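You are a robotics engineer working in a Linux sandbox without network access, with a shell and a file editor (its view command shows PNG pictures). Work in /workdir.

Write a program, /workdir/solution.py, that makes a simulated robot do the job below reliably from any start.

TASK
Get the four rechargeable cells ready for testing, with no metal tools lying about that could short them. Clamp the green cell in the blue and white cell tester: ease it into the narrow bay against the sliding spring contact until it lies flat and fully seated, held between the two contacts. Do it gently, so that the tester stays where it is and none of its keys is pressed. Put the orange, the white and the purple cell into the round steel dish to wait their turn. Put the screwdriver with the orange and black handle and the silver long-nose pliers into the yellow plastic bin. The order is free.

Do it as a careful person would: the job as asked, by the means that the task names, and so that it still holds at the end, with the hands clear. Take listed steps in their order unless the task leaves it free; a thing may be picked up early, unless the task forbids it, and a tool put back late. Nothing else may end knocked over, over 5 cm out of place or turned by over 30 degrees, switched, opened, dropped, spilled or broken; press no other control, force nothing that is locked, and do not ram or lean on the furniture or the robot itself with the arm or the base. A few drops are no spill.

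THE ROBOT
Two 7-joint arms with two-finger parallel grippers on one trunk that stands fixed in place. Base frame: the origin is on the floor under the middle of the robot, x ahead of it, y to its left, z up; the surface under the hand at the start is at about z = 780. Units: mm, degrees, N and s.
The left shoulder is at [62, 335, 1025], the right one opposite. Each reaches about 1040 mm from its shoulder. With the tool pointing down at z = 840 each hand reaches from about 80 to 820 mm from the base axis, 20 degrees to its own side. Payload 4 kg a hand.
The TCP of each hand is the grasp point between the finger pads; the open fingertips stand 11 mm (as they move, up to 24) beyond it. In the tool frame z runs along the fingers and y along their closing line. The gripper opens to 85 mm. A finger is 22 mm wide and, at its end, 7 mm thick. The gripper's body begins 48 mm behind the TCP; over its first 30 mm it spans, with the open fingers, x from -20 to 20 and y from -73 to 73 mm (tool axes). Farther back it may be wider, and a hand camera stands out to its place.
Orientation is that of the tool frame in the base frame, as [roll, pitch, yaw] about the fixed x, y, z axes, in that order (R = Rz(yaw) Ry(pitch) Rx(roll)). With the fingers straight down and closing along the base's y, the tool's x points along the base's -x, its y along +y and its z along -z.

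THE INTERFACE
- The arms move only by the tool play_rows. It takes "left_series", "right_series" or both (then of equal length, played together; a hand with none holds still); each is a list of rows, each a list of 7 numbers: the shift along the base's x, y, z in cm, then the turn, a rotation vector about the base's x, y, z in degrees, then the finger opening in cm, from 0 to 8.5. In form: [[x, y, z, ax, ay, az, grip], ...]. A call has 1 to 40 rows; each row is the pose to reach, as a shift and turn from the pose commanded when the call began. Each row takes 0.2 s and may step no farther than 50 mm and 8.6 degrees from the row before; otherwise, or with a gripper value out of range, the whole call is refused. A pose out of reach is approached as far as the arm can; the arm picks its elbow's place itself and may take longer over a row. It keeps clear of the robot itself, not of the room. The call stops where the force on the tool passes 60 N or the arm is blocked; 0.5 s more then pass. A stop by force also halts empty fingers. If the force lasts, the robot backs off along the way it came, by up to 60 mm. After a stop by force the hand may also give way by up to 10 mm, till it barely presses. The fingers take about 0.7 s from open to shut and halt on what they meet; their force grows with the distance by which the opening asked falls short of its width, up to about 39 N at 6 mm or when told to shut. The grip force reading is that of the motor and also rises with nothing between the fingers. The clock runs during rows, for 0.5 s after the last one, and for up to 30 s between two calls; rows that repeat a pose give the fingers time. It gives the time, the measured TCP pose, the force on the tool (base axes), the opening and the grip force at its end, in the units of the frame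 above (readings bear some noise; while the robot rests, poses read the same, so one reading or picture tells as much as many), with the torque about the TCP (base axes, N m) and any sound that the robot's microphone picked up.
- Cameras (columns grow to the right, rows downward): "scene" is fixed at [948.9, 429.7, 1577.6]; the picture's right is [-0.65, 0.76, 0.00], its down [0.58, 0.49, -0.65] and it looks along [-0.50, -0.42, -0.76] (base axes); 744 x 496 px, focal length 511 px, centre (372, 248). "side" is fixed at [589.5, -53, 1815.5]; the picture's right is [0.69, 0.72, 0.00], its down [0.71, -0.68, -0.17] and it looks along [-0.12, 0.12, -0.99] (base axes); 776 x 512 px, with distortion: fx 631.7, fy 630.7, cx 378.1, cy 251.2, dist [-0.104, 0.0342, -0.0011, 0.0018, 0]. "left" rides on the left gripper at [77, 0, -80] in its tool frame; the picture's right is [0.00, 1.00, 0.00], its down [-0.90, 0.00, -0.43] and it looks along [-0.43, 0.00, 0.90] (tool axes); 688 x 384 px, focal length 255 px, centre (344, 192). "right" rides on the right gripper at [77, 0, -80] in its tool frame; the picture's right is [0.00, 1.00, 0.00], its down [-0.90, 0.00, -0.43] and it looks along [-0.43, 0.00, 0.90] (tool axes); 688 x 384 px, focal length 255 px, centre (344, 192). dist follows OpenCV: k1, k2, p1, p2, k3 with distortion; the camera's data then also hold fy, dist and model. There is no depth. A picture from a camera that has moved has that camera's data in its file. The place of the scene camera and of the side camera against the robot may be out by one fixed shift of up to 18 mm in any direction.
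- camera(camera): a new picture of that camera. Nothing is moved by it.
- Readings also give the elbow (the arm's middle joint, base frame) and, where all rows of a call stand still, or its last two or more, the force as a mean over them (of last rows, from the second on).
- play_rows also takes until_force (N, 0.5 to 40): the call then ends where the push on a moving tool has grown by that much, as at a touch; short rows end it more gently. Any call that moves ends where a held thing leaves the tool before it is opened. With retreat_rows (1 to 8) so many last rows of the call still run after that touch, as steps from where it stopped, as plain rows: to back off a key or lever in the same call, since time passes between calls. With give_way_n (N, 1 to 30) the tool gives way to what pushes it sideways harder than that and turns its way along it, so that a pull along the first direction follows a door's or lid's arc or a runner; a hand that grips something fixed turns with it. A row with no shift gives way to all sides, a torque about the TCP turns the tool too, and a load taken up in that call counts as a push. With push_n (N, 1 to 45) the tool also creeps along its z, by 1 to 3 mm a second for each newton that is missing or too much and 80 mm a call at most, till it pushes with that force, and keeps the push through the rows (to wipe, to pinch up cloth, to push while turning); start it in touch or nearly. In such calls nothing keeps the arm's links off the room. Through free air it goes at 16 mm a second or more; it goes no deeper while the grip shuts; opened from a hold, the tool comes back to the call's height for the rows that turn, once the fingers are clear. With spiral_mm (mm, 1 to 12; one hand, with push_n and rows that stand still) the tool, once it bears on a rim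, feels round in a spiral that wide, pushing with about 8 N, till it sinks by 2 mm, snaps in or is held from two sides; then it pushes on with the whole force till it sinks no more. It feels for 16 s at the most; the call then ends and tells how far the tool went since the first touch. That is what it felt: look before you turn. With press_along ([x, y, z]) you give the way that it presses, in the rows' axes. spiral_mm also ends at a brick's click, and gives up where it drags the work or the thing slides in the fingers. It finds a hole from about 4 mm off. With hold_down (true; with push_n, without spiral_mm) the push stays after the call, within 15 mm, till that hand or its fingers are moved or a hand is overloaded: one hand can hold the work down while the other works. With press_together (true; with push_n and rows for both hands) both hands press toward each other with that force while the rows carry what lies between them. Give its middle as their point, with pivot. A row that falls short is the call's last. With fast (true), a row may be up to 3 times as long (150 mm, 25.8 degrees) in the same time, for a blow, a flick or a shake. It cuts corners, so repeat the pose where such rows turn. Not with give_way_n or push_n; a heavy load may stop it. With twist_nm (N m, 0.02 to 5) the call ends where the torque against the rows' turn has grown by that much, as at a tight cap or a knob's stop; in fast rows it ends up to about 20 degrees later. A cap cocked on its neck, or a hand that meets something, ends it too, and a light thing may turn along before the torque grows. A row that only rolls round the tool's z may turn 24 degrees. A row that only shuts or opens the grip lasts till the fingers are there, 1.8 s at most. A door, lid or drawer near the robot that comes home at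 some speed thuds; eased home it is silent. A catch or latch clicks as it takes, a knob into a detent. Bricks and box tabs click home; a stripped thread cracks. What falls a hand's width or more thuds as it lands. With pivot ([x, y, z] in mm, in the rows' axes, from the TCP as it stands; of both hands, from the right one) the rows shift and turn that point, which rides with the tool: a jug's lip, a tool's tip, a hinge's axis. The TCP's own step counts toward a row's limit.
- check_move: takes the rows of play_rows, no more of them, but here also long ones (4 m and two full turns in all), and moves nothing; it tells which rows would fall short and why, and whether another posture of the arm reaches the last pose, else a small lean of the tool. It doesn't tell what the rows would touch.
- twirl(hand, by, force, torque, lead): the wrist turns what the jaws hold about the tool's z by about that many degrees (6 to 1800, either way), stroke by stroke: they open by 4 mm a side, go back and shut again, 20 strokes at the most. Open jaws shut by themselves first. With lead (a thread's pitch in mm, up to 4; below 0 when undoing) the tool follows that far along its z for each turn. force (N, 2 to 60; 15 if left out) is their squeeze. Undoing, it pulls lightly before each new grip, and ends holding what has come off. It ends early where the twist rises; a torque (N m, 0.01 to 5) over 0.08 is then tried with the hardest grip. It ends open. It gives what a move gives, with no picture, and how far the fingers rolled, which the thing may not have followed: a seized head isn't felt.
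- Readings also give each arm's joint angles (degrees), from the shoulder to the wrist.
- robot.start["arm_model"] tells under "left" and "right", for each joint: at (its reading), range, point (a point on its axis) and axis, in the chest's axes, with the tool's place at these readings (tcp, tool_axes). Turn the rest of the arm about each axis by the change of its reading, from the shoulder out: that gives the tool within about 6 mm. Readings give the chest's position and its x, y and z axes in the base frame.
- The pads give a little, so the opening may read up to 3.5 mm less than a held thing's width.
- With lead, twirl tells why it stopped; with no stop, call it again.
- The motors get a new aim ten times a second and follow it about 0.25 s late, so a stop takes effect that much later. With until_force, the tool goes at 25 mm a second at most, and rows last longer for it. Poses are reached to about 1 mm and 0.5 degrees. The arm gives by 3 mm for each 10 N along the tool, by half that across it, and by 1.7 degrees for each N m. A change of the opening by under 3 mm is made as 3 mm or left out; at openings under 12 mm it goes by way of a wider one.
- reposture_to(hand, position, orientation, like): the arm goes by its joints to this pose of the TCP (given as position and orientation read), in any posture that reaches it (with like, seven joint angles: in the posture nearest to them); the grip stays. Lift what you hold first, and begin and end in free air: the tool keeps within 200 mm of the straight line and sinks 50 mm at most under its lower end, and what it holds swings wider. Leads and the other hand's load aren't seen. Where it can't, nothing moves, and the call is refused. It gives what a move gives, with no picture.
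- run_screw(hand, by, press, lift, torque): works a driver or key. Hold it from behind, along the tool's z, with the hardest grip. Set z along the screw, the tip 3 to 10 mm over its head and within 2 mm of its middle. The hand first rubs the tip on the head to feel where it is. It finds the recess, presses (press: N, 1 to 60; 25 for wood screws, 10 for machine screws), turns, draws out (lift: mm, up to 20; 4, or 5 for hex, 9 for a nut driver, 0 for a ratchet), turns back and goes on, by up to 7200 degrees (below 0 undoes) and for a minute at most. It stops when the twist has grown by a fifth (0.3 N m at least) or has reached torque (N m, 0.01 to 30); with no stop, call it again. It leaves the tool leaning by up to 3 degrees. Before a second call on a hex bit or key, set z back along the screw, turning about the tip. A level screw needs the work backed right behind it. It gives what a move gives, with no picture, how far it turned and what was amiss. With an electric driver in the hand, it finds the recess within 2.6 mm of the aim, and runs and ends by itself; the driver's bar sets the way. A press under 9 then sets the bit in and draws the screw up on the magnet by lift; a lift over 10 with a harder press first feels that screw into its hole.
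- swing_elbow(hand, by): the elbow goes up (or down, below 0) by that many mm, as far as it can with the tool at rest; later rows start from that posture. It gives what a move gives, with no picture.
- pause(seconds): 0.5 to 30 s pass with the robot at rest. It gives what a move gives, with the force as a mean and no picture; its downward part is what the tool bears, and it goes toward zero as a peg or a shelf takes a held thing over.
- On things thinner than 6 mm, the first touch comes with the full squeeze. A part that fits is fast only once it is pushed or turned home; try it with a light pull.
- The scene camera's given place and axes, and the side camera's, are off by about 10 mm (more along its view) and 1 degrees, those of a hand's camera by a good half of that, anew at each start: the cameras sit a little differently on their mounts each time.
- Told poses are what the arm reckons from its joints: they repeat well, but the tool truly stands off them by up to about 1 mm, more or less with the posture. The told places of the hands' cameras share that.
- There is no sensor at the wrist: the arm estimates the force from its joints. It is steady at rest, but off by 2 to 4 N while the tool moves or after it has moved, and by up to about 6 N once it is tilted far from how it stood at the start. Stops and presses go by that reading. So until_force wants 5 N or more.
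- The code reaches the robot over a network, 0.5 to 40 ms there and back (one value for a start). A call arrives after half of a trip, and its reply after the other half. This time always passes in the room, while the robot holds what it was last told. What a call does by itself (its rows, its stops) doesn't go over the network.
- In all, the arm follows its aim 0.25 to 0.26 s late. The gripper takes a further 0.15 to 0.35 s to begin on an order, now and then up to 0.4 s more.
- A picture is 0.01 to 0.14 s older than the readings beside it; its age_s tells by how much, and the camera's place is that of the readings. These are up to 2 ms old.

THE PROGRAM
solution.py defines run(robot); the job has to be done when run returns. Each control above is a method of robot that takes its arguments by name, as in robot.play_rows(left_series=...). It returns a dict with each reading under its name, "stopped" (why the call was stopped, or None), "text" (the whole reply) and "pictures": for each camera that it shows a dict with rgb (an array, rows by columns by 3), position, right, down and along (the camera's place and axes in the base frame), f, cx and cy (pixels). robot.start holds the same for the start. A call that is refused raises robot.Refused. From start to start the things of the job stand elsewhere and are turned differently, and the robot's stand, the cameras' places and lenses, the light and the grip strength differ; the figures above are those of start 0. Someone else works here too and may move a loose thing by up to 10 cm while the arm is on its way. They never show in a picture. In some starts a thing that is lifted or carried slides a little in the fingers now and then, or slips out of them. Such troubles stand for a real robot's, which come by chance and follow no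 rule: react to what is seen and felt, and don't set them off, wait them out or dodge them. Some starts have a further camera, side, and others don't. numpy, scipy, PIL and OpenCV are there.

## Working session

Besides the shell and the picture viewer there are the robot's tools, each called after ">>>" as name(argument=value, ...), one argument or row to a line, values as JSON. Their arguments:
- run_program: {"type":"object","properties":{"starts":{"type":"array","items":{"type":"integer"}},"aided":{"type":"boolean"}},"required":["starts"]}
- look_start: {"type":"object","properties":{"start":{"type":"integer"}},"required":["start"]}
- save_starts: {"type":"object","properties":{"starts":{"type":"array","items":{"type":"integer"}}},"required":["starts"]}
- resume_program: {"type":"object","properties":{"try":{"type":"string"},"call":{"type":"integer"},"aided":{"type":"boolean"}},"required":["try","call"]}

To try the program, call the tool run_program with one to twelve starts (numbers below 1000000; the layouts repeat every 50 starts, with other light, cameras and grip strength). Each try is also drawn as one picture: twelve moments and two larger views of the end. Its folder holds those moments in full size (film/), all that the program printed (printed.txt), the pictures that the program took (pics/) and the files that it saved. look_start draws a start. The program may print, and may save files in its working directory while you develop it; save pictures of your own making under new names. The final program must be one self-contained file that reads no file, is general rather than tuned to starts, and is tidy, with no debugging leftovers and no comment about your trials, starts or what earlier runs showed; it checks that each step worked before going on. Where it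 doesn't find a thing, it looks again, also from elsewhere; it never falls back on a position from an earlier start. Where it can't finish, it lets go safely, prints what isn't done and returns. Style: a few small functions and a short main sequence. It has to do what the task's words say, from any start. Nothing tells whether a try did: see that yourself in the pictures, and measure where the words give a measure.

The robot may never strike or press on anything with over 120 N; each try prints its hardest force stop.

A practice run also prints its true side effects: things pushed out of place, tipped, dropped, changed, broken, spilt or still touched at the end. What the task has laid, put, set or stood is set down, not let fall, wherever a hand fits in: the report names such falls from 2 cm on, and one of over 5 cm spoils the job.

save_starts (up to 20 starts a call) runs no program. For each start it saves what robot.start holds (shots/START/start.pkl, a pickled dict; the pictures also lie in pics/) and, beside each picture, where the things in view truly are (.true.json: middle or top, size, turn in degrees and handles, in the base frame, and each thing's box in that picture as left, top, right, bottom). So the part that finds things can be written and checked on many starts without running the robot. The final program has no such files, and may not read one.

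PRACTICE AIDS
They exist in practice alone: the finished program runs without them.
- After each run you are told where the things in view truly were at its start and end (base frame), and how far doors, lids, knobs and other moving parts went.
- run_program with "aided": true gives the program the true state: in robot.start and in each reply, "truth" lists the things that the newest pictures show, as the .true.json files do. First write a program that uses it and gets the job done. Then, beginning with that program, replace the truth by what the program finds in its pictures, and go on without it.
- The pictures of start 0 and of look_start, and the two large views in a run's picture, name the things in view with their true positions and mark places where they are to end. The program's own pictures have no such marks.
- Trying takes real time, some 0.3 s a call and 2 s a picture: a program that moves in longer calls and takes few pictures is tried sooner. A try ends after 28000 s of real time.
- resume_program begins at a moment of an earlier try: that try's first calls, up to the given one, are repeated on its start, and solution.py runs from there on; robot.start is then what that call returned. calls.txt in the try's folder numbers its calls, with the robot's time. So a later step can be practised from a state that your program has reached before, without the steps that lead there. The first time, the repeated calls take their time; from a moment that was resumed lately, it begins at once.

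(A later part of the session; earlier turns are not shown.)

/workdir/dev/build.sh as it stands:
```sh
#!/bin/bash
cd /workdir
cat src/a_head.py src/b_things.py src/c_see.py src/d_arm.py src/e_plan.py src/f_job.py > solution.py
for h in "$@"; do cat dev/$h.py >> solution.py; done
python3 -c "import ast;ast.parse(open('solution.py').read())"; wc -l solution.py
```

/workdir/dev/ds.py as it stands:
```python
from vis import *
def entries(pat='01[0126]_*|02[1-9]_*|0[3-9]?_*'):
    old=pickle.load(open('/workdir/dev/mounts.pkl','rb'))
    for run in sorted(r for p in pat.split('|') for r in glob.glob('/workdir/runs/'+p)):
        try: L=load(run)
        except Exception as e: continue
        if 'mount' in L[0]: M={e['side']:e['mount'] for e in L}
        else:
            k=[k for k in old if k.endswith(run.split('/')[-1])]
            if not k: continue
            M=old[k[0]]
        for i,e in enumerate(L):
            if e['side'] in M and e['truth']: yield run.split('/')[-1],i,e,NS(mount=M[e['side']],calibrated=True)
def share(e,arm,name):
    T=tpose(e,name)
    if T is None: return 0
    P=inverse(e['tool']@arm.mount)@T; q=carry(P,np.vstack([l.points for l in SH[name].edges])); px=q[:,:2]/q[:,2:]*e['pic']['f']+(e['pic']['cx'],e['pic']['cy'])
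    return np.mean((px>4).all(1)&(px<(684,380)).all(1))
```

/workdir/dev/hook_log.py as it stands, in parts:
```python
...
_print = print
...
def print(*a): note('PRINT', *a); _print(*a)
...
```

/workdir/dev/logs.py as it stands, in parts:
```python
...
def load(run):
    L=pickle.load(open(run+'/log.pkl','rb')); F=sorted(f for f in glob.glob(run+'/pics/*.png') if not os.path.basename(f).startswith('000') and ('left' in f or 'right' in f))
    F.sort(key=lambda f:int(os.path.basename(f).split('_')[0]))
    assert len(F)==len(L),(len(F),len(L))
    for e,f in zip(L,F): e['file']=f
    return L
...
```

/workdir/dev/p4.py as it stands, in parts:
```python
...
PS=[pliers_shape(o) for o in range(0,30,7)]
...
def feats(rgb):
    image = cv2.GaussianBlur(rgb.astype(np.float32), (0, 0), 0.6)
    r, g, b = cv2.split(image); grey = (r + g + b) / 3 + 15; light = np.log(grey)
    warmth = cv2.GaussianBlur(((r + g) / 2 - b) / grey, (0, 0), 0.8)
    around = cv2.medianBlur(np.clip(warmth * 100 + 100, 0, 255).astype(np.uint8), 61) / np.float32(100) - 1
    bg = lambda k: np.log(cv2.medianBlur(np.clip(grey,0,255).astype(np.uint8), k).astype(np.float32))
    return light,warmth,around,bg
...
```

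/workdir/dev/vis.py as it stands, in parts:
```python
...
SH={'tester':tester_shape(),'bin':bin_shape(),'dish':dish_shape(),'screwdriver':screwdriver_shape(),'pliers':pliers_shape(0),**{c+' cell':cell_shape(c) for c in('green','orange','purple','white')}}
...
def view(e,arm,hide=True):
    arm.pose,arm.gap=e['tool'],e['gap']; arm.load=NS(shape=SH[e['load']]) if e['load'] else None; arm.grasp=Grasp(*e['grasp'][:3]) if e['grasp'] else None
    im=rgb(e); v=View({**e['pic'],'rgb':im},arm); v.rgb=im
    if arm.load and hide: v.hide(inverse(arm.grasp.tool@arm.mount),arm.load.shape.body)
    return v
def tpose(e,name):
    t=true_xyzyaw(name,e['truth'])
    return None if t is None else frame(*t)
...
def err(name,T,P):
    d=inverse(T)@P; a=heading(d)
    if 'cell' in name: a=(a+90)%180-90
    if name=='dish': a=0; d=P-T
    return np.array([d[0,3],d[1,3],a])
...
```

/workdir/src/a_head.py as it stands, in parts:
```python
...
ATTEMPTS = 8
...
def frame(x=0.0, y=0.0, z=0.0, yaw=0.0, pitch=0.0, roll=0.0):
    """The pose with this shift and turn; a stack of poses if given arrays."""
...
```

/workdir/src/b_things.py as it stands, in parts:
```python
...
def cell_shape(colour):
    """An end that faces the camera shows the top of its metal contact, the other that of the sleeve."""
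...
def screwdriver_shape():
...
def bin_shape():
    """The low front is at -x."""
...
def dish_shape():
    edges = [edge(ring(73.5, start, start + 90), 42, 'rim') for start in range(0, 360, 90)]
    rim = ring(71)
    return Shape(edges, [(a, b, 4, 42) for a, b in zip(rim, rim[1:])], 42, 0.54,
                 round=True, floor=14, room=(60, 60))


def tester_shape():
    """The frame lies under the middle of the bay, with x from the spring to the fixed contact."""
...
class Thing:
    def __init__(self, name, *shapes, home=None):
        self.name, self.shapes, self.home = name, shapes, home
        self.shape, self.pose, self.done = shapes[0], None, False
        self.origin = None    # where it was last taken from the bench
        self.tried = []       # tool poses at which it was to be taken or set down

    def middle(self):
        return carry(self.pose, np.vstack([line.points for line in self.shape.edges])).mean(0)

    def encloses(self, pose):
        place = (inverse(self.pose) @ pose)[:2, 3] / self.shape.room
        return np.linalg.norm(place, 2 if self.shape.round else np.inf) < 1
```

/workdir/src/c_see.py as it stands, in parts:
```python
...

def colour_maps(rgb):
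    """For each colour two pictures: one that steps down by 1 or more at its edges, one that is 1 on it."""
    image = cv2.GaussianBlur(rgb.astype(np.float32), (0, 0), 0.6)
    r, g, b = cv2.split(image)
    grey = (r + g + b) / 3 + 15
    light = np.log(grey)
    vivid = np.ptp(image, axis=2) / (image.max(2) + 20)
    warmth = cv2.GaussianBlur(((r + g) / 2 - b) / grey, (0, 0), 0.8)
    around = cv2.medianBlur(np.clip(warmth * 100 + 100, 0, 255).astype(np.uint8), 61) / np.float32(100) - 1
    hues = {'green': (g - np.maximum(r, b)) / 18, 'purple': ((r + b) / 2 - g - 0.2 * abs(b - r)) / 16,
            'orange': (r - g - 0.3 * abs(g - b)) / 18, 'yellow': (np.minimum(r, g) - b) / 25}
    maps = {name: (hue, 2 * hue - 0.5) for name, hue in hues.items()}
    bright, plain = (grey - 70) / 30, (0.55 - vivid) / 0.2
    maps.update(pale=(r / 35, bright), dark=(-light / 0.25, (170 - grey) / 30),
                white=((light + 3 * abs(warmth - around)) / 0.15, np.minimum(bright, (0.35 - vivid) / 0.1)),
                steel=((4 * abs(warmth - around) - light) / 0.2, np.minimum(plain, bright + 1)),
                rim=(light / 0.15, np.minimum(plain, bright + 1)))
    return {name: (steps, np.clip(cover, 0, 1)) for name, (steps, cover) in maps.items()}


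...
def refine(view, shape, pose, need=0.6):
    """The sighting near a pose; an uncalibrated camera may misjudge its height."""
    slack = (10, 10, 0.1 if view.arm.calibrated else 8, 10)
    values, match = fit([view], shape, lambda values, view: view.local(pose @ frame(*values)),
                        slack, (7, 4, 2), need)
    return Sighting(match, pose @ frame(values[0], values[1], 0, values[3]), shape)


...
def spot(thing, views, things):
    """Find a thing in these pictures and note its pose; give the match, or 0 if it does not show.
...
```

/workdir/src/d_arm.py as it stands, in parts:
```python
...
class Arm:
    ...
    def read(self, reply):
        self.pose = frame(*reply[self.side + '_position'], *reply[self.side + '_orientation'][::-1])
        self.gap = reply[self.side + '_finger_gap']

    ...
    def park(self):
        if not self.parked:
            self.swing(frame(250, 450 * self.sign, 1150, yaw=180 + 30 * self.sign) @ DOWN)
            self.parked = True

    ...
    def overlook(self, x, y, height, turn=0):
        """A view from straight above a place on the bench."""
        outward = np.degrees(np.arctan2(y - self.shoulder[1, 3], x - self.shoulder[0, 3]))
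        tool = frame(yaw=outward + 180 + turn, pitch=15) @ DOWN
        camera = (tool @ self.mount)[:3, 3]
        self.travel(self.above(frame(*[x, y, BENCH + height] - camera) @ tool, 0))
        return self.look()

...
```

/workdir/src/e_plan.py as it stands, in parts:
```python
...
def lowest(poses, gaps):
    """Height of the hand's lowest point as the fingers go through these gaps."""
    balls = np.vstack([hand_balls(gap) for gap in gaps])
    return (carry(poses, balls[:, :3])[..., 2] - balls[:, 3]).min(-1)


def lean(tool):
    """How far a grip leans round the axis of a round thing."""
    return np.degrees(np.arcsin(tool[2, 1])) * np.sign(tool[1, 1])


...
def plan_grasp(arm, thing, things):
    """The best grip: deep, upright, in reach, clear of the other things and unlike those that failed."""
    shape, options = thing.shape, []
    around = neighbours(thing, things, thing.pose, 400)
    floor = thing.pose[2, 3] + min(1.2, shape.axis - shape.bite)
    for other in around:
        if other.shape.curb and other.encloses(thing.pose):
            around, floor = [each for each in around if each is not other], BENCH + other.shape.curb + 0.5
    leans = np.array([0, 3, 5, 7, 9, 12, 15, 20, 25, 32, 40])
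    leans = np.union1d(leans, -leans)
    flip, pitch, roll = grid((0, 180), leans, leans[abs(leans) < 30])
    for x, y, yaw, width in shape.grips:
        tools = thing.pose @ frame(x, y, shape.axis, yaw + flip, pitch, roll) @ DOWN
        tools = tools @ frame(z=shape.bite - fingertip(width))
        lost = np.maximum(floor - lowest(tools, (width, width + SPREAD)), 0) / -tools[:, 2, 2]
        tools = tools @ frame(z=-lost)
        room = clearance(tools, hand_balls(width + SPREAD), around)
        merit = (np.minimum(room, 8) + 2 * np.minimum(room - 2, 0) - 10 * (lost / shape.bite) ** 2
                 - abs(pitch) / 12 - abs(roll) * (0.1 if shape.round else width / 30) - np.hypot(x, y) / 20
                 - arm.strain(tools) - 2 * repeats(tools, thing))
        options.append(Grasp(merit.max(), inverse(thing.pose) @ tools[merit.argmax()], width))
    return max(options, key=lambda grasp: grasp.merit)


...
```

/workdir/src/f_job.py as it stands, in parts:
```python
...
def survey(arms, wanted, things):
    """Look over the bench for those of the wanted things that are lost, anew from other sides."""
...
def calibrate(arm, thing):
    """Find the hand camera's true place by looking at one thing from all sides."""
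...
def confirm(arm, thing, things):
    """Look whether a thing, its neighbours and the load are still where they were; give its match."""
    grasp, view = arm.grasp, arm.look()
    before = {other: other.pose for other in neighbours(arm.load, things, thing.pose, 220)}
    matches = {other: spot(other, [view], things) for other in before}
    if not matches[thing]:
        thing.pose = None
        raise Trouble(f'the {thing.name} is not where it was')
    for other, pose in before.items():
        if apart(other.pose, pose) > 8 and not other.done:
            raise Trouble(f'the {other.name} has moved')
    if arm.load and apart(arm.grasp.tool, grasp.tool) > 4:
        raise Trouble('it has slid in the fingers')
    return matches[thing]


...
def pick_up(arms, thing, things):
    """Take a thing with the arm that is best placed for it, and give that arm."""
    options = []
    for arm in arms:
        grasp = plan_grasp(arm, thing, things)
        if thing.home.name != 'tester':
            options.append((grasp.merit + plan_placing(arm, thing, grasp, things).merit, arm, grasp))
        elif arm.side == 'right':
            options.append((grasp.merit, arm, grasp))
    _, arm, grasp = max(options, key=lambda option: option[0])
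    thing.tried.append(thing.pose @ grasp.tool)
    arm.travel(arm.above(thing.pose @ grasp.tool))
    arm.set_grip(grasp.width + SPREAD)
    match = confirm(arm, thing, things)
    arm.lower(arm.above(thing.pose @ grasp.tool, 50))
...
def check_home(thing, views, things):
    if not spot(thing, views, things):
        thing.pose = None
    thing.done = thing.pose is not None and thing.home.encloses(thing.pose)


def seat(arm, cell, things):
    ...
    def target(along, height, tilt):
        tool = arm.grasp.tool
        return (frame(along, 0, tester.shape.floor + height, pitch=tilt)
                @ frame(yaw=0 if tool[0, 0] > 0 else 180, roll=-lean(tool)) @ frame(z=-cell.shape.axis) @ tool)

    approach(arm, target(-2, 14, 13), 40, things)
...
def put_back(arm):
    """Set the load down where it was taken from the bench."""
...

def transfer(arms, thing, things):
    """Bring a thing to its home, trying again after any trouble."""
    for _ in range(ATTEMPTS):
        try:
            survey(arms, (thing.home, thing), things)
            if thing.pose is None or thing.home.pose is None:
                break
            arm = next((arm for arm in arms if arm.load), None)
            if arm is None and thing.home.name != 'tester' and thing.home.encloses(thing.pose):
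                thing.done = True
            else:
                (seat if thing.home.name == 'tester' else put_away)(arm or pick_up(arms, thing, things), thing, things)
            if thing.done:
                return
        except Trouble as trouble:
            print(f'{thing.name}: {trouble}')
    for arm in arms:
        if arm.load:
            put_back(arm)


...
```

```bash
cd /workdir/dev; cat > p6.py <<'E'
from p4 import *
MAPS=dict(A=A,D=D)
res={k:[] for k in MAPS}; ids=[]
for run,i,e,arm,inbin,m,P,k in [p for p in pos if p[4] and not p[0].startswith(('010','011'))]:
    v=view(e,arm); f=feats(v.rgb); ids.append((run,i))
    for name,fn in MAPS.items():
        v.maps['steel']=(fn(*f).astype(np.float32),v.maps['steel'][1]); res[name].append(refine(v,PS[k],P,0.3).match)
for name in MAPS: print('pliers in bin',name,len(ids),np.percentile(res[name],[0,2,5,10,25,50,90]).round(2))
res={k:[] for k in MAPS}; errs={k:[] for k in MAPS}; where=[]
for run,i,e,arm in entries('01[26]_*|021_*'):
    T=tpose(e,'screwdriver')
    if T is None or e['load'] or T[2,3]>795 or share(e,arm,'screwdriver')<0.9: continue
    inbin=T[2,3]>781
    if not (('recheck' in e['tag'] or 'put_away/look' in e['tag']) and e['job'] in (None,'screwdriver') if inbin else 'survey' in e['tag'] or e['job']=='screwdriver'): continue
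    v=view(e,arm); f=feats(v.rgb); where.append(inbin); T=frame(z=(783.5 if inbin else 780)-T[2,3])@T
    for name,fn in MAPS.items():
        v.maps['steel']=(fn(*f).astype(np.float32),v.maps['steel'][1]); s=refine(v,SH['screwdriver'],T); res[name].append(s.match); errs[name].append(err('screwdriver',T,s.pose))
where=np.array(where)
for b in (0,1):
    for name in MAPS: print('screwdriver',b,name,(where==b).sum(),np.percentile(np.array(res[name])[where==b],[0,2,5,10,25,50,90]).round(2),np.median(abs(np.array(errs[name])[where==b]),0).round(2))
E
time python3 p6.py
```

```text
pliers in bin A 128 [0.01 0.07 0.08 0.13 0.28 0.55 0.84]
pliers in bin D 128 [0.01 0.09 0.11 0.16 0.32 0.58 0.88]
screwdriver 0 A 86 [0.19 0.33 0.35 0.6  0.74 0.82 0.9 ] [0.92 0.62 0.93]
screwdriver 0 D 86 [0.2  0.33 0.35 0.56 0.8  0.84 0.91] [0.85 0.58 0.93]
screwdriver 1 A 70 [0.04 0.12 0.28 0.36 0.53 0.77 0.87] [0.76 0.53 1.28]
screwdriver 1 D 70 [0.04 0.12 0.28 0.36 0.53 0.79 0.89] [0.69 0.55 1.15]
real	0m51.140s
user	0m50.780s
sys	0m0.484s
```

```bash
cd /workdir; python3 - <<'E'
def sub(f,a,b):
    s=open(f).read(); assert s.count(a)==1,(f,a,s.count(a)); open(f,'w').write(s.replace(a,b))
f='src/c_see.py'
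sub(f,'''def colour_maps(rgb):''','''def background(image, size):
    """The median round each pixel, for values from 0 to 255."""
    return cv2.medianBlur(np.clip(image, 0, 255).astype(np.uint8), size).astype(np.float32)


def colour_maps(rgb):''')
sub(f,'''    warmth = cv2.GaussianBlur(((r + g) / 2 - b) / grey, (0, 0), 0.8)
    around = cv2.medianBlur(np.clip(warmth * 100 + 100, 0, 255).astype(np.uint8), 61) / np.float32(100) - 1
''','''    warmth = 100 + 100 * cv2.GaussianBlur(((r + g) / 2 - b) / grey, (0, 0), 0.8)
    tint = abs(warmth - background(warmth, 61)) / 100
    contrast = abs(light - np.log(background(grey, 31)))
''')
sub(f,'''                white=((light + 3 * abs(warmth - around)) / 0.15, np.minimum(bright, (0.35 - vivid) / 0.1)),
                steel=((4 * abs(warmth - around) - light) / 0.2, np.minimum(plain, bright + 1)),
''','''                white=((light + 3 * tint) / 0.15, np.minimum(bright, (0.35 - vivid) / 0.1)),
                steel=((contrast + 16 * tint) / 0.4, np.minimum(plain, bright + 1)),
''')
f='src/b_things.py'
sub(f,'''        self.shape, self.pose, self.done = shapes[0], None, False
''','''        self.shape, self.pose, self.done = shapes[0], None, False
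        self.clamps = self.shape.curb > 0
''')
sub('src/e_plan.py',"if other.shape.curb and other","if other.clamps and other")
f='src/f_job.py'
sub(f,"if thing.home.name != 'tester':\n            options","if not thing.home.clamps:\n            options")
s=open(f).read()
a=s.index("def transfer("); 
s=s[:a]+'''def bring_home(arms, thing, things):
    """One attempt to bring a thing from where it lies, or from the hand that holds it, to its home."""
    home = thing.home
    arm = next((arm for arm in arms if arm.load), None)
    if arm is None and not home.clamps and home.encloses(thing.pose):
        thing.done = True
    else:
        deliver = seat if home.clamps else put_away
        deliver(arm or pick_up(arms, thing, things), thing, things)


def transfer(arms, thing, things):
    """Bring a thing to its home, trying again after any trouble."""
    for _ in range(ATTEMPTS):
        try:
            survey(arms, (thing.home, thing), things)
            if thing.pose is None or thing.home.pose is None:
                break
            bring_home(arms, thing, things)
        except Trouble as trouble:
            print(f'{thing.name}: {trouble}')
        if thing.done:
            break
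    for arm in arms:
        if arm.load:
            put_back(arm)


def recheck(arm, home, things):
    """Look into a container from above to see that all its things are still there."""
    if home.pose is not None:
        views = [arm.overlook(*home.middle()[:2], home.shape.axis + 190, turn) for turn in (-45, 45)]
        spot(home, views, things)
        for thing in things:
            if thing.home is home and thing.done:
                check_home(thing, views, things)


def stand_clear(arm):
    """Set down whatever the hand still holds, and take the arm out of the way."""
    try:
        if arm.load:
            put_back(arm)
        arm.park()
    except Trouble as trouble:
        print(f'{arm.side} arm: {trouble}')


def run(robot):
    left, right = arms = Arm(robot, 'left'), Arm(robot, 'right')
    left.other, right.other = right, left
    tub, dish, tester = Thing('bin', bin_shape()), Thing('dish', dish_shape()), Thing('tester', tester_shape())
    job = [Thing('pliers', *map(pliers_shape, range(0, 30, 7)), home=tub),
           Thing('screwdriver', screwdriver_shape(), home=tub),
           *[Thing(f'{colour} cell', cell_shape(colour), home=dish) for colour in ('white', 'purple', 'orange')],
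           Thing('green cell', cell_shape('green'), home=tester)]
    things = [tub, dish, tester] + job[::-1]
    try:
        calibrate(left, tub)
        calibrate(right, tester)
        survey(arms, things, things)
        for _ in range(2):
            left_over = [thing for thing in job if not thing.done]
            for thing in left_over:
                transfer(arms, thing, things)
            for home in (tub, dish) if left_over else ():
                recheck(left, home, things)
    except Trouble as trouble:
        print(f'Stopped: {trouble}')
    for arm in arms:
        stand_clear(arm)
    for thing in job:
        if not thing.done:
            print(f'Not done: the {thing.name} could not be seen to lie in the {thing.home.name}.')
'''
s=s.replace("f'the {thing.name} is not where it was'","f'lost sight of the {thing.name}'").replace("f'the {other.name} has moved'","f'the {other.name} moved'")
open(f,'w').write(s)
E
cat > dev/hook_exp4.py <<'E'

# ======== seat recovery experiment
_OFF = [[-5, 7, -9, 0], [6, -4, 12, 0], [-7, 4.5, -12, 0]][int(_tm.time()) % 3]
_approach0 = approach
def approach(arm, *a):
    _approach0(arm, *a); off = _OFF.pop(0) if _OFF else 0; t = arm.grasp.tool; arm.true_tool = t
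    _print('attempt with offset', off); arm.grasp = arm.grasp._replace(tool=frame(x=off * np.sign(t[0, 0])) @ t)
_transfer1 = transfer
def transfer(arms, thing, *a):
    if thing.name != 'green cell': thing.done = True; return
    _transfer1(arms, thing, *a)
def recheck(*a): pass
_cs0 = check_seat
def check_seat(arm, cell, things):
    _cs0(arm, cell, things); _print('  seat', cell.done, _TRUTH.get('green rechargeable cell', {}).get('centre'), _TRUTH.get('cell tester bay', {}).get('top'))
E
dev/build.sh tr hook_log hook_exp4
```

```text
1061 solution.py
```

>>> run_program(
  starts=[0,1,2,3],
  aided=true,
)

```text
start 0: the program ran to its end; ended at 478 s after 200 calls; force stops 0; side effects: none; picture: runs/022_start0/film.png
truly, at the start (base frame, mm): green rechargeable cell middle [380.0, 10.0, 787.0], turned -90.0 degrees; cell tester bay top [514.0, -157.0, 798.0], turned -78.0 degrees; orange rechargeable cell middle [356.0, -67.0, 787.0], turned 0.0 degrees; steel parts dish middle [647.0, 172.0, 801.0], turned 175.0 degrees; white rechargeable cell middle [671.0, -81.0, 787.0], turned 107.0 degrees; purple rechargeable cell middle [462.0, -57.0, 787.0], turned -99.0 degrees; cross screwdriver middle [555.0, 51.0, 795.0], turned -3.0 degrees; hardware bin middle [435.0, 165.0, 842.0], turned -90.0 degrees; long-nose pliers middle [820.0, 162.0, 783.0], turned -26.0 degrees; mains fan rotor middle [373.0, -253.0, 800.0], turned to -0.0 degrees (shut 0.0, open 360.0); inlet wire middle [414.0, -293.0, 817.0]; earth wire middle [425.0, -283.0, 806.0]; shielding bag with spare parts middle [456.0, -180.0, 786.0], turned -90.0 degrees; black mains panel middle [367.0, -257.0, 799.0], turned -90.0 degrees; tester off button middle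 [508.0, -179.0, 800.0], slid to -0.0 (shut 0.0, open 2.0); brown live wire middle [412.0, -296.0, 806.0]
truly, at the end (base frame, mm): green rechargeable cell middle [514.0, -154.0, 805.0], turned 100.0 degrees; cell tester bay top [514.0, -154.0, 798.0], turned -80.0 degrees; orange rechargeable cell middle [356.0, -67.0, 787.0], turned 0.0 degrees; steel parts dish middle [647.0, 172.0, 801.0], turned 175.0 degrees; white rechargeable cell middle [671.0, -81.0, 787.0], turned 107.0 degrees; purple rechargeable cell middle [462.0, -57.0, 787.0], turned -99.0 degrees; cross screwdriver middle [555.0, 51.0, 795.0], turned -3.0 degrees; hardware bin middle [435.0, 165.0, 842.0], turned -90.0 degrees; long-nose pliers middle [820.0, 162.0, 783.0], turned -26.0 degrees; black link wire middle [370.0, -506.0, 846.0]; red link wire middle [378.0, -510.0, 849.0]; red link wire middle [381.0, -499.0, 846.0]; yellow control board middle [323.0, -500.0, 815.0], turned -90.0 degrees; black link wire middle [384.0, -511.0, 839.0]; fan wire middle [416.0, -530.0, 839.0]; black aluminium charger case middle [331.0, -485.0, 802.0], turned -90.0 degrees
truly, parts that move: mains fan rotor turns from 0 (shut) to 360 (open) degrees: -0 at the start, -0 to -0 on the way, -0 at the end; tester off button slides from 0 (shut) to 2 (open) mm: -0 at the start, -0 to -0 on the way, -0 at the end; pliers handle turns from 0 (shut) to 28 (open) degrees: -0 at the start, -0 to -0 on the way, -0 at the end; tester on button slides from 0 (shut) to 2 (open) mm: -0 at the start, -0 to -0 on the way, -0 at the end; tester test button slides from 0 (shut) to 2 (open) mm: -0 at the start, -0 to -0 on the way, -0 at the end; tester hold button slides from 0 (shut) to 2 (open) mm: -0 at the start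, -0 to -0 on the way, -0 at the end; tester zero button slides from 0 (shut) to 2 (open) mm: -0 at the start, -0 to -0 on the way, -0 at the end; tester spring contact slides from 0 (shut) to 4 (open) mm: -0 at the start, -0 to 1.1 on the way, 0.5 at the end
attempt with offset -7
  seat False [512.0, -159.0, 810.0] [513.0, -157.0, 798.0]
attempt with offset 4.5
green cell: it met the edge of the bay
attempt with offset -12
  seat False [505.0, -159.0, 812.0] [512.0, -158.0, 798.0]
attempt with offset 0
  seat True [514.0, -154.0, 805.0] [514.0, -154.0, 798.0]

start 1: the program ran to its end; ended at 316 s after 130 calls; force stops 0; side effects: none; picture: runs/022_start1/film.png
truly, at the start (base frame, mm): green rechargeable cell middle [359.0, 25.0, 787.0], turned 89.0 degrees; cell tester bay top [464.0, -157.0, 798.0], turned -78.0 degrees; orange rechargeable cell middle [321.0, -81.0, 787.0], turned 17.0 degrees; steel parts dish middle [614.0, 184.0, 801.0], turned 3.0 degrees; white rechargeable cell middle [621.0, -87.0, 787.0], turned -95.0 degrees; purple rechargeable cell middle [420.0, -60.0, 787.0], turned -90.0 degrees; cross screwdriver middle [528.0, 18.0, 795.0], turned -23.0 degrees; hardware bin middle [385.0, 165.0, 842.0], turned -90.0 degrees; long-nose pliers middle [763.0, 154.0, 783.0], turned 10.0 degrees; tester off button middle [458.0, -179.0, 800.0], slid to -0.0 (shut 0.0, open 2.0); inlet wire middle [364.0, -293.0, 817.0]; tester zero button middle [470.0, -176.0, 800.0], slid to -0.0 (shut 0.0, open 2.0); mains fan rotor middle [323.0, -253.0, 800.0], turned to -0.0 degrees (shut 0.0, open 360.0); shielding bag with spare parts middle [406.0, -180.0, 786.0], turned -90.0 degrees; tester hold button middle [482.0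, -175.0, 800.0], slid to -0.0 (shut 0.0, open 2.0); earth wire middle [375.0, -283.0, 806.0]
truly, at the end (base frame, mm): green rechargeable cell middle [469.0, -155.0, 805.0], turned 101.0 degrees; cell tester bay top [469.0, -155.0, 798.0], turned -79.0 degrees; orange rechargeable cell middle [321.0, -81.0, 787.0], turned 17.0 degrees; steel parts dish middle [614.0, 184.0, 801.0], turned 3.0 degrees; white rechargeable cell middle [621.0, -87.0, 787.0], turned -95.0 degrees; purple rechargeable cell middle [420.0, -60.0, 787.0], turned -90.0 degrees; cross screwdriver middle [528.0, 18.0, 795.0], turned -23.0 degrees; hardware bin middle [385.0, 165.0, 842.0], turned -90.0 degrees; long-nose pliers middle [763.0, 154.0, 783.0], turned 10.0 degrees; red link wire middle [328.0, -510.0, 849.0]; black link wire middle [320.0, -506.0, 846.0]; red link wire middle [331.0, -499.0, 846.0]; black link wire middle [334.0, -511.0, 839.0]; yellow control board middle [273.0, -500.0, 815.0], turned -90.0 degrees; fan wire middle [366.0, -530.0, 839.0]; sensor wire middle [397.0, -432.0, 835.0]
truly, parts that move: tester off button slides from 0 (shut) to 2 (open) mm: -0 at the start, -0 to -0 on the way, -0 at the end; tester zero button slides from 0 (shut) to 2 (open) mm: -0 at the start, -0 to -0 on the way, -0 at the end; mains fan rotor turns from 0 (shut) to 360 (open) degrees: -0 at the start, -0 to -0 on the way, -0 at the end; tester hold button slides from 0 (shut) to 2 (open) mm: -0 at the start, -0 to -0 on the way, -0 at the end; pliers handle turns from 0 (shut) to 28 (open) degrees: -0 at the start, -0 to -0 on the way, -0 at the end; tester on button slides from 0 (shut) to 2 (open) mm: -0 at the start, -0 to -0 on the way, -0 at the end; tester test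 button slides from 0 (shut) to 2 (open) mm: -0 at the start, -0 to -0 on the way, -0 at the end; tester spring contact slides from 0 (shut) to 4 (open) mm: -0 at the start, -0 to 1.1 on the way, 0.5 at the end
attempt with offset -7
  seat False [460.0, -156.0, 811.0] [463.0, -158.0, 798.0]
attempt with offset 4.5
  seat True [469.0, -155.0, 805.0] [469.0, -155.0, 798.0]

start 2: the program ran to its end; ended at 464 s after 200 calls; force stops 0; side effects: none; picture: runs/022_start2/film.png
truly, at the start (base frame, mm): green rechargeable cell middle [270.0, -26.0, 787.0], turned -86.0 degrees; cell tester bay top [414.0, -207.0, 798.0], turned -78.0 degrees; orange rechargeable cell middle [274.0, -137.0, 787.0], turned -173.0 degrees; steel parts dish middle [552.0, 91.0, 801.0], turned -169.0 degrees; white rechargeable cell middle [612.0, -138.0, 787.0], turned -119.0 degrees; purple rechargeable cell middle [391.0, -101.0, 787.0], turned 99.0 degrees; cross screwdriver middle [518.0, -33.0, 795.0], turned 3.0 degrees; hardware bin middle [335.0, 115.0, 842.0], turned -90.0 degrees; long-nose pliers middle [705.0, 70.0, 783.0], turned 16.0 degrees; tester off button middle [408.0, -229.0, 800.0], slid to -0.0 (shut 0.0, open 2.0); tester zero button middle [420.0, -226.0, 800.0], slid to -0.0 (shut 0.0, open 2.0); tester hold button middle [432.0, -225.0, 800.0], slid to -0.0 (shut 0.0, open 2.0); inlet wire middle [314.0, -343.0, 817.0]; tester test button middle [445.0, -223.0, 800.0], slid to -0.0 (shut 0.0, open 2.0); tester on button middle [459.0, -221.0, 800.0], slid to -0.0 (shut 0.0, open 2.0); earth wire middle [325.0, -333.0, 806.0]
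truly, at the end (base frame, mm): green rechargeable cell middle [415.0, -201.0, 805.0], turned 99.0 degrees; cell tester bay top [414.0, -202.0, 798.0], turned -81.0 degrees; orange rechargeable cell middle [274.0, -137.0, 787.0], turned -173.0 degrees; steel parts dish middle [552.0, 91.0, 801.0], turned -169.0 degrees; white rechargeable cell middle [612.0, -138.0, 787.0], turned -119.0 degrees; purple rechargeable cell middle [391.0, -101.0, 787.0], turned 99.0 degrees; cross screwdriver middle [518.0, -33.0, 795.0], turned 3.0 degrees; hardware bin middle [335.0, 115.0, 842.0], turned -90.0 degrees; long-nose pliers middle [705.0, 70.0, 783.0], turned 16.0 degrees; red link wire middle [278.0, -560.0, 849.0]; red link wire middle [281.0, -549.0, 846.0]; black link wire middle [270.0, -556.0, 846.0]; sensor wire middle [347.0, -482.0, 835.0]; black link wire middle [284.0, -561.0, 839.0]; fan wire middle [316.0, -580.0, 839.0]; red meter wire middle [325.0, -586.0, 835.0]
truly, parts that move: tester off button slides from 0 (shut) to 2 (open) mm: -0 at the start, -0 to -0 on the way, -0 at the end; tester zero button slides from 0 (shut) to 2 (open) mm: -0 at the start, -0 to -0 on the way, -0 at the end; tester hold button slides from 0 (shut) to 2 (open) mm: -0 at the start, -0 to -0 on the way, -0 at the end; tester test button slides from 0 (shut) to 2 (open) mm: -0 at the start, -0 to -0 on the way, -0 at the end; tester on button slides from 0 (shut) to 2 (open) mm: -0 at the start, -0 to -0 on the way, -0 at the end; pliers handle turns from 0 (shut) to 28 (open) degrees: -0 at the start, -0 to -0 on the way, -0 at the end; tester spring contact slides from 0 (shut) to 4 (open) mm: -0 at the start, -0 to 1.1 on the way, 0.5 at the end
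attempt with offset -5
  seat False [412.0, -206.0, 810.0] [413.0, -208.0, 798.0]
attempt with offset 7
green cell: it met the edge of the bay
attempt with offset -9
  seat False [408.0, -208.0, 811.0] [413.0, -207.0, 798.0]
attempt with offset 0
  seat True [415.0, -201.0, 805.0] [414.0, -202.0, 798.0]

start 3: the program ran to its end; ended at 232 s after 86 calls; force stops 0; side effects: none; picture: runs/022_start3/film.png
truly, at the start (base frame, mm): green rechargeable cell middle [322.0, -60.0, 787.0], turned 115.0 degrees; cell tester bay top [464.0, -207.0, 798.0], turned -78.0 degrees; orange rechargeable cell middle [287.0, -126.0, 787.0], turned 176.0 degrees; steel parts dish middle [582.0, 98.0, 801.0], turned 163.0 degrees; white rechargeable cell middle [668.0, -159.0, 787.0], turned 98.0 degrees; purple rechargeable cell middle [420.0, -110.0, 787.0], turned -90.0 degrees; cross screwdriver middle [535.0, -44.0, 795.0], turned -174.0 degrees; hardware bin middle [334.0, 123.0, 842.0], turned -91.0 degrees; long-nose pliers middle [760.0, 40.0, 783.0], turned 0.0 degrees; tester spring contact middle [440.0, -212.0, 804.0], slid to -0.0 (shut 0.0, open 4.0); tester off button middle [458.0, -229.0, 800.0], slid to -0.0 (shut 0.0, open 2.0); tester zero button middle [470.0, -226.0, 800.0], slid to -0.0 (shut 0.0, open 2.0); tester hold button middle [482.0, -225.0, 800.0], slid to -0.0 (shut 0.0, open 2.0); tester test button middle [495.0, -223.0, 800.0], slid to -0.0 (shut 0.0, open 2.0); tester on button middle [509.0, -221.0, 800.0], slid to -0.0 (shut 0.0, open 2.0); shielding bag with spare parts middle [406.0, -230.0, 786.0], turned -90.0 degrees
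truly, at the end (base frame, mm): green rechargeable cell middle [460.0, -208.0, 805.0], turned 102.0 degrees; cell tester bay top [460.0, -209.0, 798.0], turned -78.0 degrees; orange rechargeable cell middle [287.0, -126.0, 787.0], turned 176.0 degrees; steel parts dish middle [582.0, 98.0, 801.0], turned 163.0 degrees; white rechargeable cell middle [668.0, -159.0, 787.0], turned 98.0 degrees; purple rechargeable cell middle [420.0, -110.0, 787.0], turned -90.0 degrees; cross screwdriver middle [535.0, -44.0, 795.0], turned -174.0 degrees; hardware bin middle [334.0, 123.0, 842.0], turned -91.0 degrees; long-nose pliers middle [760.0, 40.0, 783.0], turned 0.0 degrees; black link wire middle [320.0, -556.0, 846.0]; red link wire middle [328.0, -560.0, 849.0]; red link wire middle [331.0, -549.0, 846.0]; black link wire middle [334.0, -561.0, 839.0]; yellow control board middle [273.0, -550.0, 815.0], turned -90.0 degrees; sensor wire middle [397.0, -482.0, 835.0]; fan wire middle [366.0, -580.0, 839.0]
truly, parts that move: tester spring contact slides from 0 (shut) to 4 (open) mm: -0 at the start, -0 to 0.5 on the way, 0.5 at the end; tester off button slides from 0 (shut) to 2 (open) mm: -0 at the start, -0 to -0 on the way, -0 at the end; tester zero button slides from 0 (shut) to 2 (open) mm: -0 at the start, -0 to -0 on the way, -0 at the end; tester hold button slides from 0 (shut) to 2 (open) mm: -0 at the start, -0 to -0 on the way, -0 at the end; tester test button slides from 0 (shut) to 2 (open) mm: -0 at the start, -0 to -0 on the way, -0 at the end; tester on button slides from 0 (shut) to 2 (open) mm: -0 at the start, -0 to -0 on the way, -0 at the end; pliers handle turns from 0 (shut) to 28 (open) degrees: -0 at the start, -0 to -0 on the way, -0 at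 the end; mains fan rotor turns from 0 (shut) to 360 (open) degrees: -0 at the start, -0 to -0 on the way, -0 at the end
attempt with offset -5
  seat True [460.0, -208.0, 805.0] [460.0, -209.0, 798.0]
```

```bash
cd /workdir; f=runs/021_start23/log.txt; a=$(grep -n "JOB green" $f | head -1 | cut -d: -f1); sed -n "${a},\$p" $f | grep -v "SPOT \(bin\|dish\|scr\|pli\|[opw].* cell\)" | sed 's/transfer\///g; s/ F \[/ [/; s/\/move\/follow//' | cut -c1-150 | head -56 | tail -44; python3 - <<'E'
import pickle,glob,numpy as np
for r in sorted(glob.glob('/workdir/runs/021_*')):
    L=pickle.load(open(r+'/log.pkl','rb'))
    a=[e for e in L if 'seat/approach' in e['tag']][-1]; b=[e for e in L if 'check_seat' in e['tag']][-1]
    A,B=a['truth']['cell tester bay'],b['truth']['cell tester bay']
    print(r[-7:],A['top'],B['top'],A['yaw'],B['yaw'],'est',a['known']['tester'][:2,3].round(1),b['known']['tester'][:2,3].round(1),'grasp',a['grasp'][1][:3,3].round(1),a['grasp'][1][:3,2].round(2))
E
```

```text
    SPOT green cell 0.95 [329.3  10.1 780. ] -180.0 err [-0.7  0.1  0. ] 0.0  
   451.6 right pick_up [329.   10.4 847.9] gap 30.0 [0.8 1.1 0. ] j7 -53.2  
   453.8 right pick_up/lower [329.5  10.2 807.4] gap 30.0 [ 0.1 -0.7  1.2] j7 -53.3  
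   455.5 right pick_up/set_grip [329.5  10.2 807.6] gap 14.4 [ 0.1 -0.8  1.4] j7 -53.3  
   456.8 right pick_up/lift [329.4  10.  852.3] gap 14.4 [ 0.3  1.1 -1.8] j7 -53.0  
   458.1 right pick_up/lift [409.4  10.2 876.7] gap 14.4 [-0.6 -0.2 -0.7] j7 -45.3  
   459.2 right lift/rise [408.8   9.6 907.6] gap 14.4 [ 0.4 -0.3 -2. ] j7 -45.2  
   460.3 right lift/rise [409.2   9.8 990.6] gap 14.4 [ 1.1 -0.6 -1.3] j7 -45.0  
LOOK 52 pick_up/lift/look
    FIT gauge [-1.4  0.5  2.9] 0.89
   462.9 right approach/travel/swing/follow [ 465.6 -157.7  990.5] gap 14.0 [-0.1  0.8 -1.7] j7 -10.5  
LOOK 53 seat/approach/confirm/look
    FIT gauge [-0.1  0.2  0.7] 0.92
    SPOT tester 0.98 [ 464.2 -157.1  780. ] 11.8 err [ 0.2 -0.1  0. ] 0.3  
   468.2 right approach/lower [ 465.4 -157.   871.6] gap 14.0 [ 0.5  0.2 -0.5] j7 -10.4  
LOOK 54 seat/approach/confirm/look
    FIT gauge [-0.01  0.    0.  ] 0.87
    SPOT tester 0.96 [ 464.5 -156.9  780. ] 12.0 err [0.5 0.  0. ] 0.5  
   469.1 right seat [ 465.6 -156.5  857.5] gap 14.0 [ 1.2  1.3 -0.7] j7 -10.1  
   470.6 right seat/lower [ 465.4 -156.8  832.2] gap 14.0 [ 1.3 -0.5  0.1] j7 -10.0  
   472.3 right seat [ 469.4 -156.   831.9] gap 14.0 [-0.8  0.3 -2. ] j7 -9.9  
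   473.6 right seat [ 469.  -155.6  829.5] gap 14.0 [-0.7  0.   1.5] j7 -10.8  
   474.8 right seat [ 467.8 -155.7  828.7] gap 14.0 [0.7 0.1 2.2] j7 -11.9  
   476.3 right seat [ 464.7 -157.   828.4] gap 14.0 [0.9 0.3 3.7] j7 -12.0  
   478.0 right release/set_grip [ 464.1 -156.7  828.4] gap 22.2 [-0.5  1.7  4.4] j7 -12.1  
   479.1 right seat [ 464.5 -156.5  852.9] gap 22.6 [ 0.3  0.3 -2.1] j7 -12.0  
   480.8 right press/set_grip [ 464.5 -156.5  852.9] gap 0.0 [ 0.3  0.3 -2.2] j7 -12.0  
   481.5 right seat/press [ 471.5 -155.   847.7] gap 0.0 [ 0.1 -0.3  0.3] j7 -12.0  
   483.6 right seat/press [ 471.6 -154.9  835.7] gap 0.0 [-1.4 -0.5  4.7] j7 -12.1  
   484.5 right seat/press [ 471.  -155.4  848.2] gap 0.0 [-0.6  0.4 -1.1] j7 -12.1  
   485.2 right seat/press [ 457.6 -158.4  848.2] gap 0.0 [-0.3 -0.3 -0.9] j7 -12.4  
   487.4 right seat/press [ 457.9 -158.3  835.9] gap 0.0 [-0.5 -0.7  5.2] j7 -12.5  
   488.3 right seat/press [ 457.6 -158.4  848.5] gap 0.0 [ 0.2  0.3 -2.3] j7 -12.4  
   489.4 right press/rise [ 457.4 -158.4  878.5] gap 0.0 [ 0.9 -0.5 -1.8] j7 -12.3  
   490.5 right press/rise [ 456.8 -158.9  990.2] gap 0.0 [ 1.9  0.4 -0.9] j7 -12.1  
   492.8 right press/set_grip [ 457.2 -158.6  990.3] gap 85.0 [ 0.8  0.  -0.1] j7 -12.1  
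   497.6 right check_seat/travel/swing/follow [ 464.  -156.5  989.7] gap 85.0 [-0.4  0.7 -1.3] j7 -93.4  
   503.5 right travel/lower [ 464.4 -157.1  855. ] gap 85.0 [ 0.5  0.5 -0.2] j7 -91.3  
LOOK 55 seat/check_seat/look
   504.7 right swing/rise [ 464.4 -157.   885.1] gap 85.0 [ 0.2 -0.1 -0.5] j7 -91.8  
   506.0 right swing/rise [ 463.8 -156.9  990.7] gap 85.0 [-0.2 -0.9 -1.6] j7 -93.4  
   514.9 right check_seat/travel/swing/follow [ 465.  -156.8  989.5] gap 85.0 [0.8 0.4 0.8] j7 69.5  
   520.8 right travel/lower [ 464.  -157.2  854.9] gap 85.0 [ 1.5  0.6 -0.4] j7 64.9  
LOOK 56 seat/check_seat/look
start19 [414.0, -107.0, 798.0] [416.0, -107.0, 798.0] -78.0 -78.0 est [ 414.6 -107.2] [ 415.1 -107.2] grasp [-0.2 -0.  27.1] [ 0.  0. -1.]
start20 [414.0, -207.0, 798.0] [414.0, -207.0, 798.0] -78.0 -78.0 est [ 413.9 -207. ] [ 414.  -207.4] grasp [-0.2  0.  27.5] [ 0. -0. -1.]
start21 [514.0, -107.0, 798.0] [514.0, -107.0, 798.0] -78.0 -78.0 est [ 514.1 -107.3] [ 513.8 -107. ] grasp [ 2.2  4.5 28.1] [-0.07 -0.21 -0.98]
start22 [464.0, -157.0, 798.0] [464.0, -158.0, 798.0] -78.0 -78.0 est [ 464.3 -157.7] [ 464.7 -157.8] grasp [-0.1 -0.  27.7] [-0.01 -0.   -1.  ]
start23 [464.0, -157.0, 798.0] [464.0, -160.0, 798.0] -78.0 -77.0 est [ 464.2 -157.1] [ 464.5 -156.9] grasp [ 1.5  0.  26.8] [-0.06 -0.   -1.  ]
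start24 [464.0, -107.0, 798.0] [465.0, -107.0, 798.0] -78.0 -78.0 est [ 463.3 -108.4] [ 463.8 -108.4] grasp [-0.4 -0.  26.9] [ 0.01  0.   -1.  ]
start25 [414.0, -157.0, 798.0] [414.0, -157.0, 798.0] -78.0 -78.0 est [ 414.2 -156.8] [ 414.  -156.6] grasp [-2.5  0.  25.9] [ 0.05 -0.   -1.  ]
start26 [464.0, -157.0, 798.0] [465.0, -157.0, 798.0] -78.0 -78.0 est [ 463.9 -156.9] [ 463.7 -156.7] grasp [-3.1  0.  26. ] [ 0.07 -0.   -1.  ]
```

```bash
cd /workdir; python3 - <<'E'
def sub(f,a,b):
    s=open(f).read(); assert s.count(a)==1,(f,a,s.count(a)); open(f,'w').write(s.replace(a,b))
sub('src/f_job.py','''        tool = arm.grasp.tool
        return (frame(along, 0, tester.shape.floor + height, pitch=tilt)
                @ frame(yaw=0 if tool[0, 0] > 0 else 180, roll=-lean(tool)) @ frame(z=-cell.shape.axis) @ tool)
''','''        """The tool's pose that puts the cell's middle so in the bay, with the fingers clear of its walls."""
        _, tool, width = arm.grasp
        pose = (frame(along, 0, tester.shape.floor + height, pitch=tilt)
                @ frame(yaw=0 if tool[0, 0] > 0 else 180, roll=-lean(tool)) @ frame(z=-cell.shape.axis) @ tool)
        return frame(z=max(tester.shape.curb + 0.8 - lowest(pose, [width]), 0)) @ pose
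''')
E
dev/build.sh tr hook_log
cat > dev/rep.py <<'E'
import sys,glob,pickle,re,numpy as np
for r in sorted(glob.glob(f'/workdir/runs/{sys.argv[1]}_*')):
    t=open(r+'/log.txt').read(); L=pickle.load(open(r+'/log.pkl','rb'))
    bad=[l.strip()[5:] for l in t.split('\n') if 'BAD' in l]
    seat=[l.strip()[9:] for l in t.split('\n') if 'FIT seat' in l]
    sp=[e['truth'].get('tester spring contact',{}).get('now') for e in L if 'check_seat' in e['tag']]
    print(r.split('/')[-1],'looks',len(L),'seat',seat,'spring',sp[-1:], re.findall(r'REAL.*',t), 'OOR' if 'OOR' in t else '')
    for b in bad[:4]: print('    ',b)
E
```

```text
1048 solution.py
```

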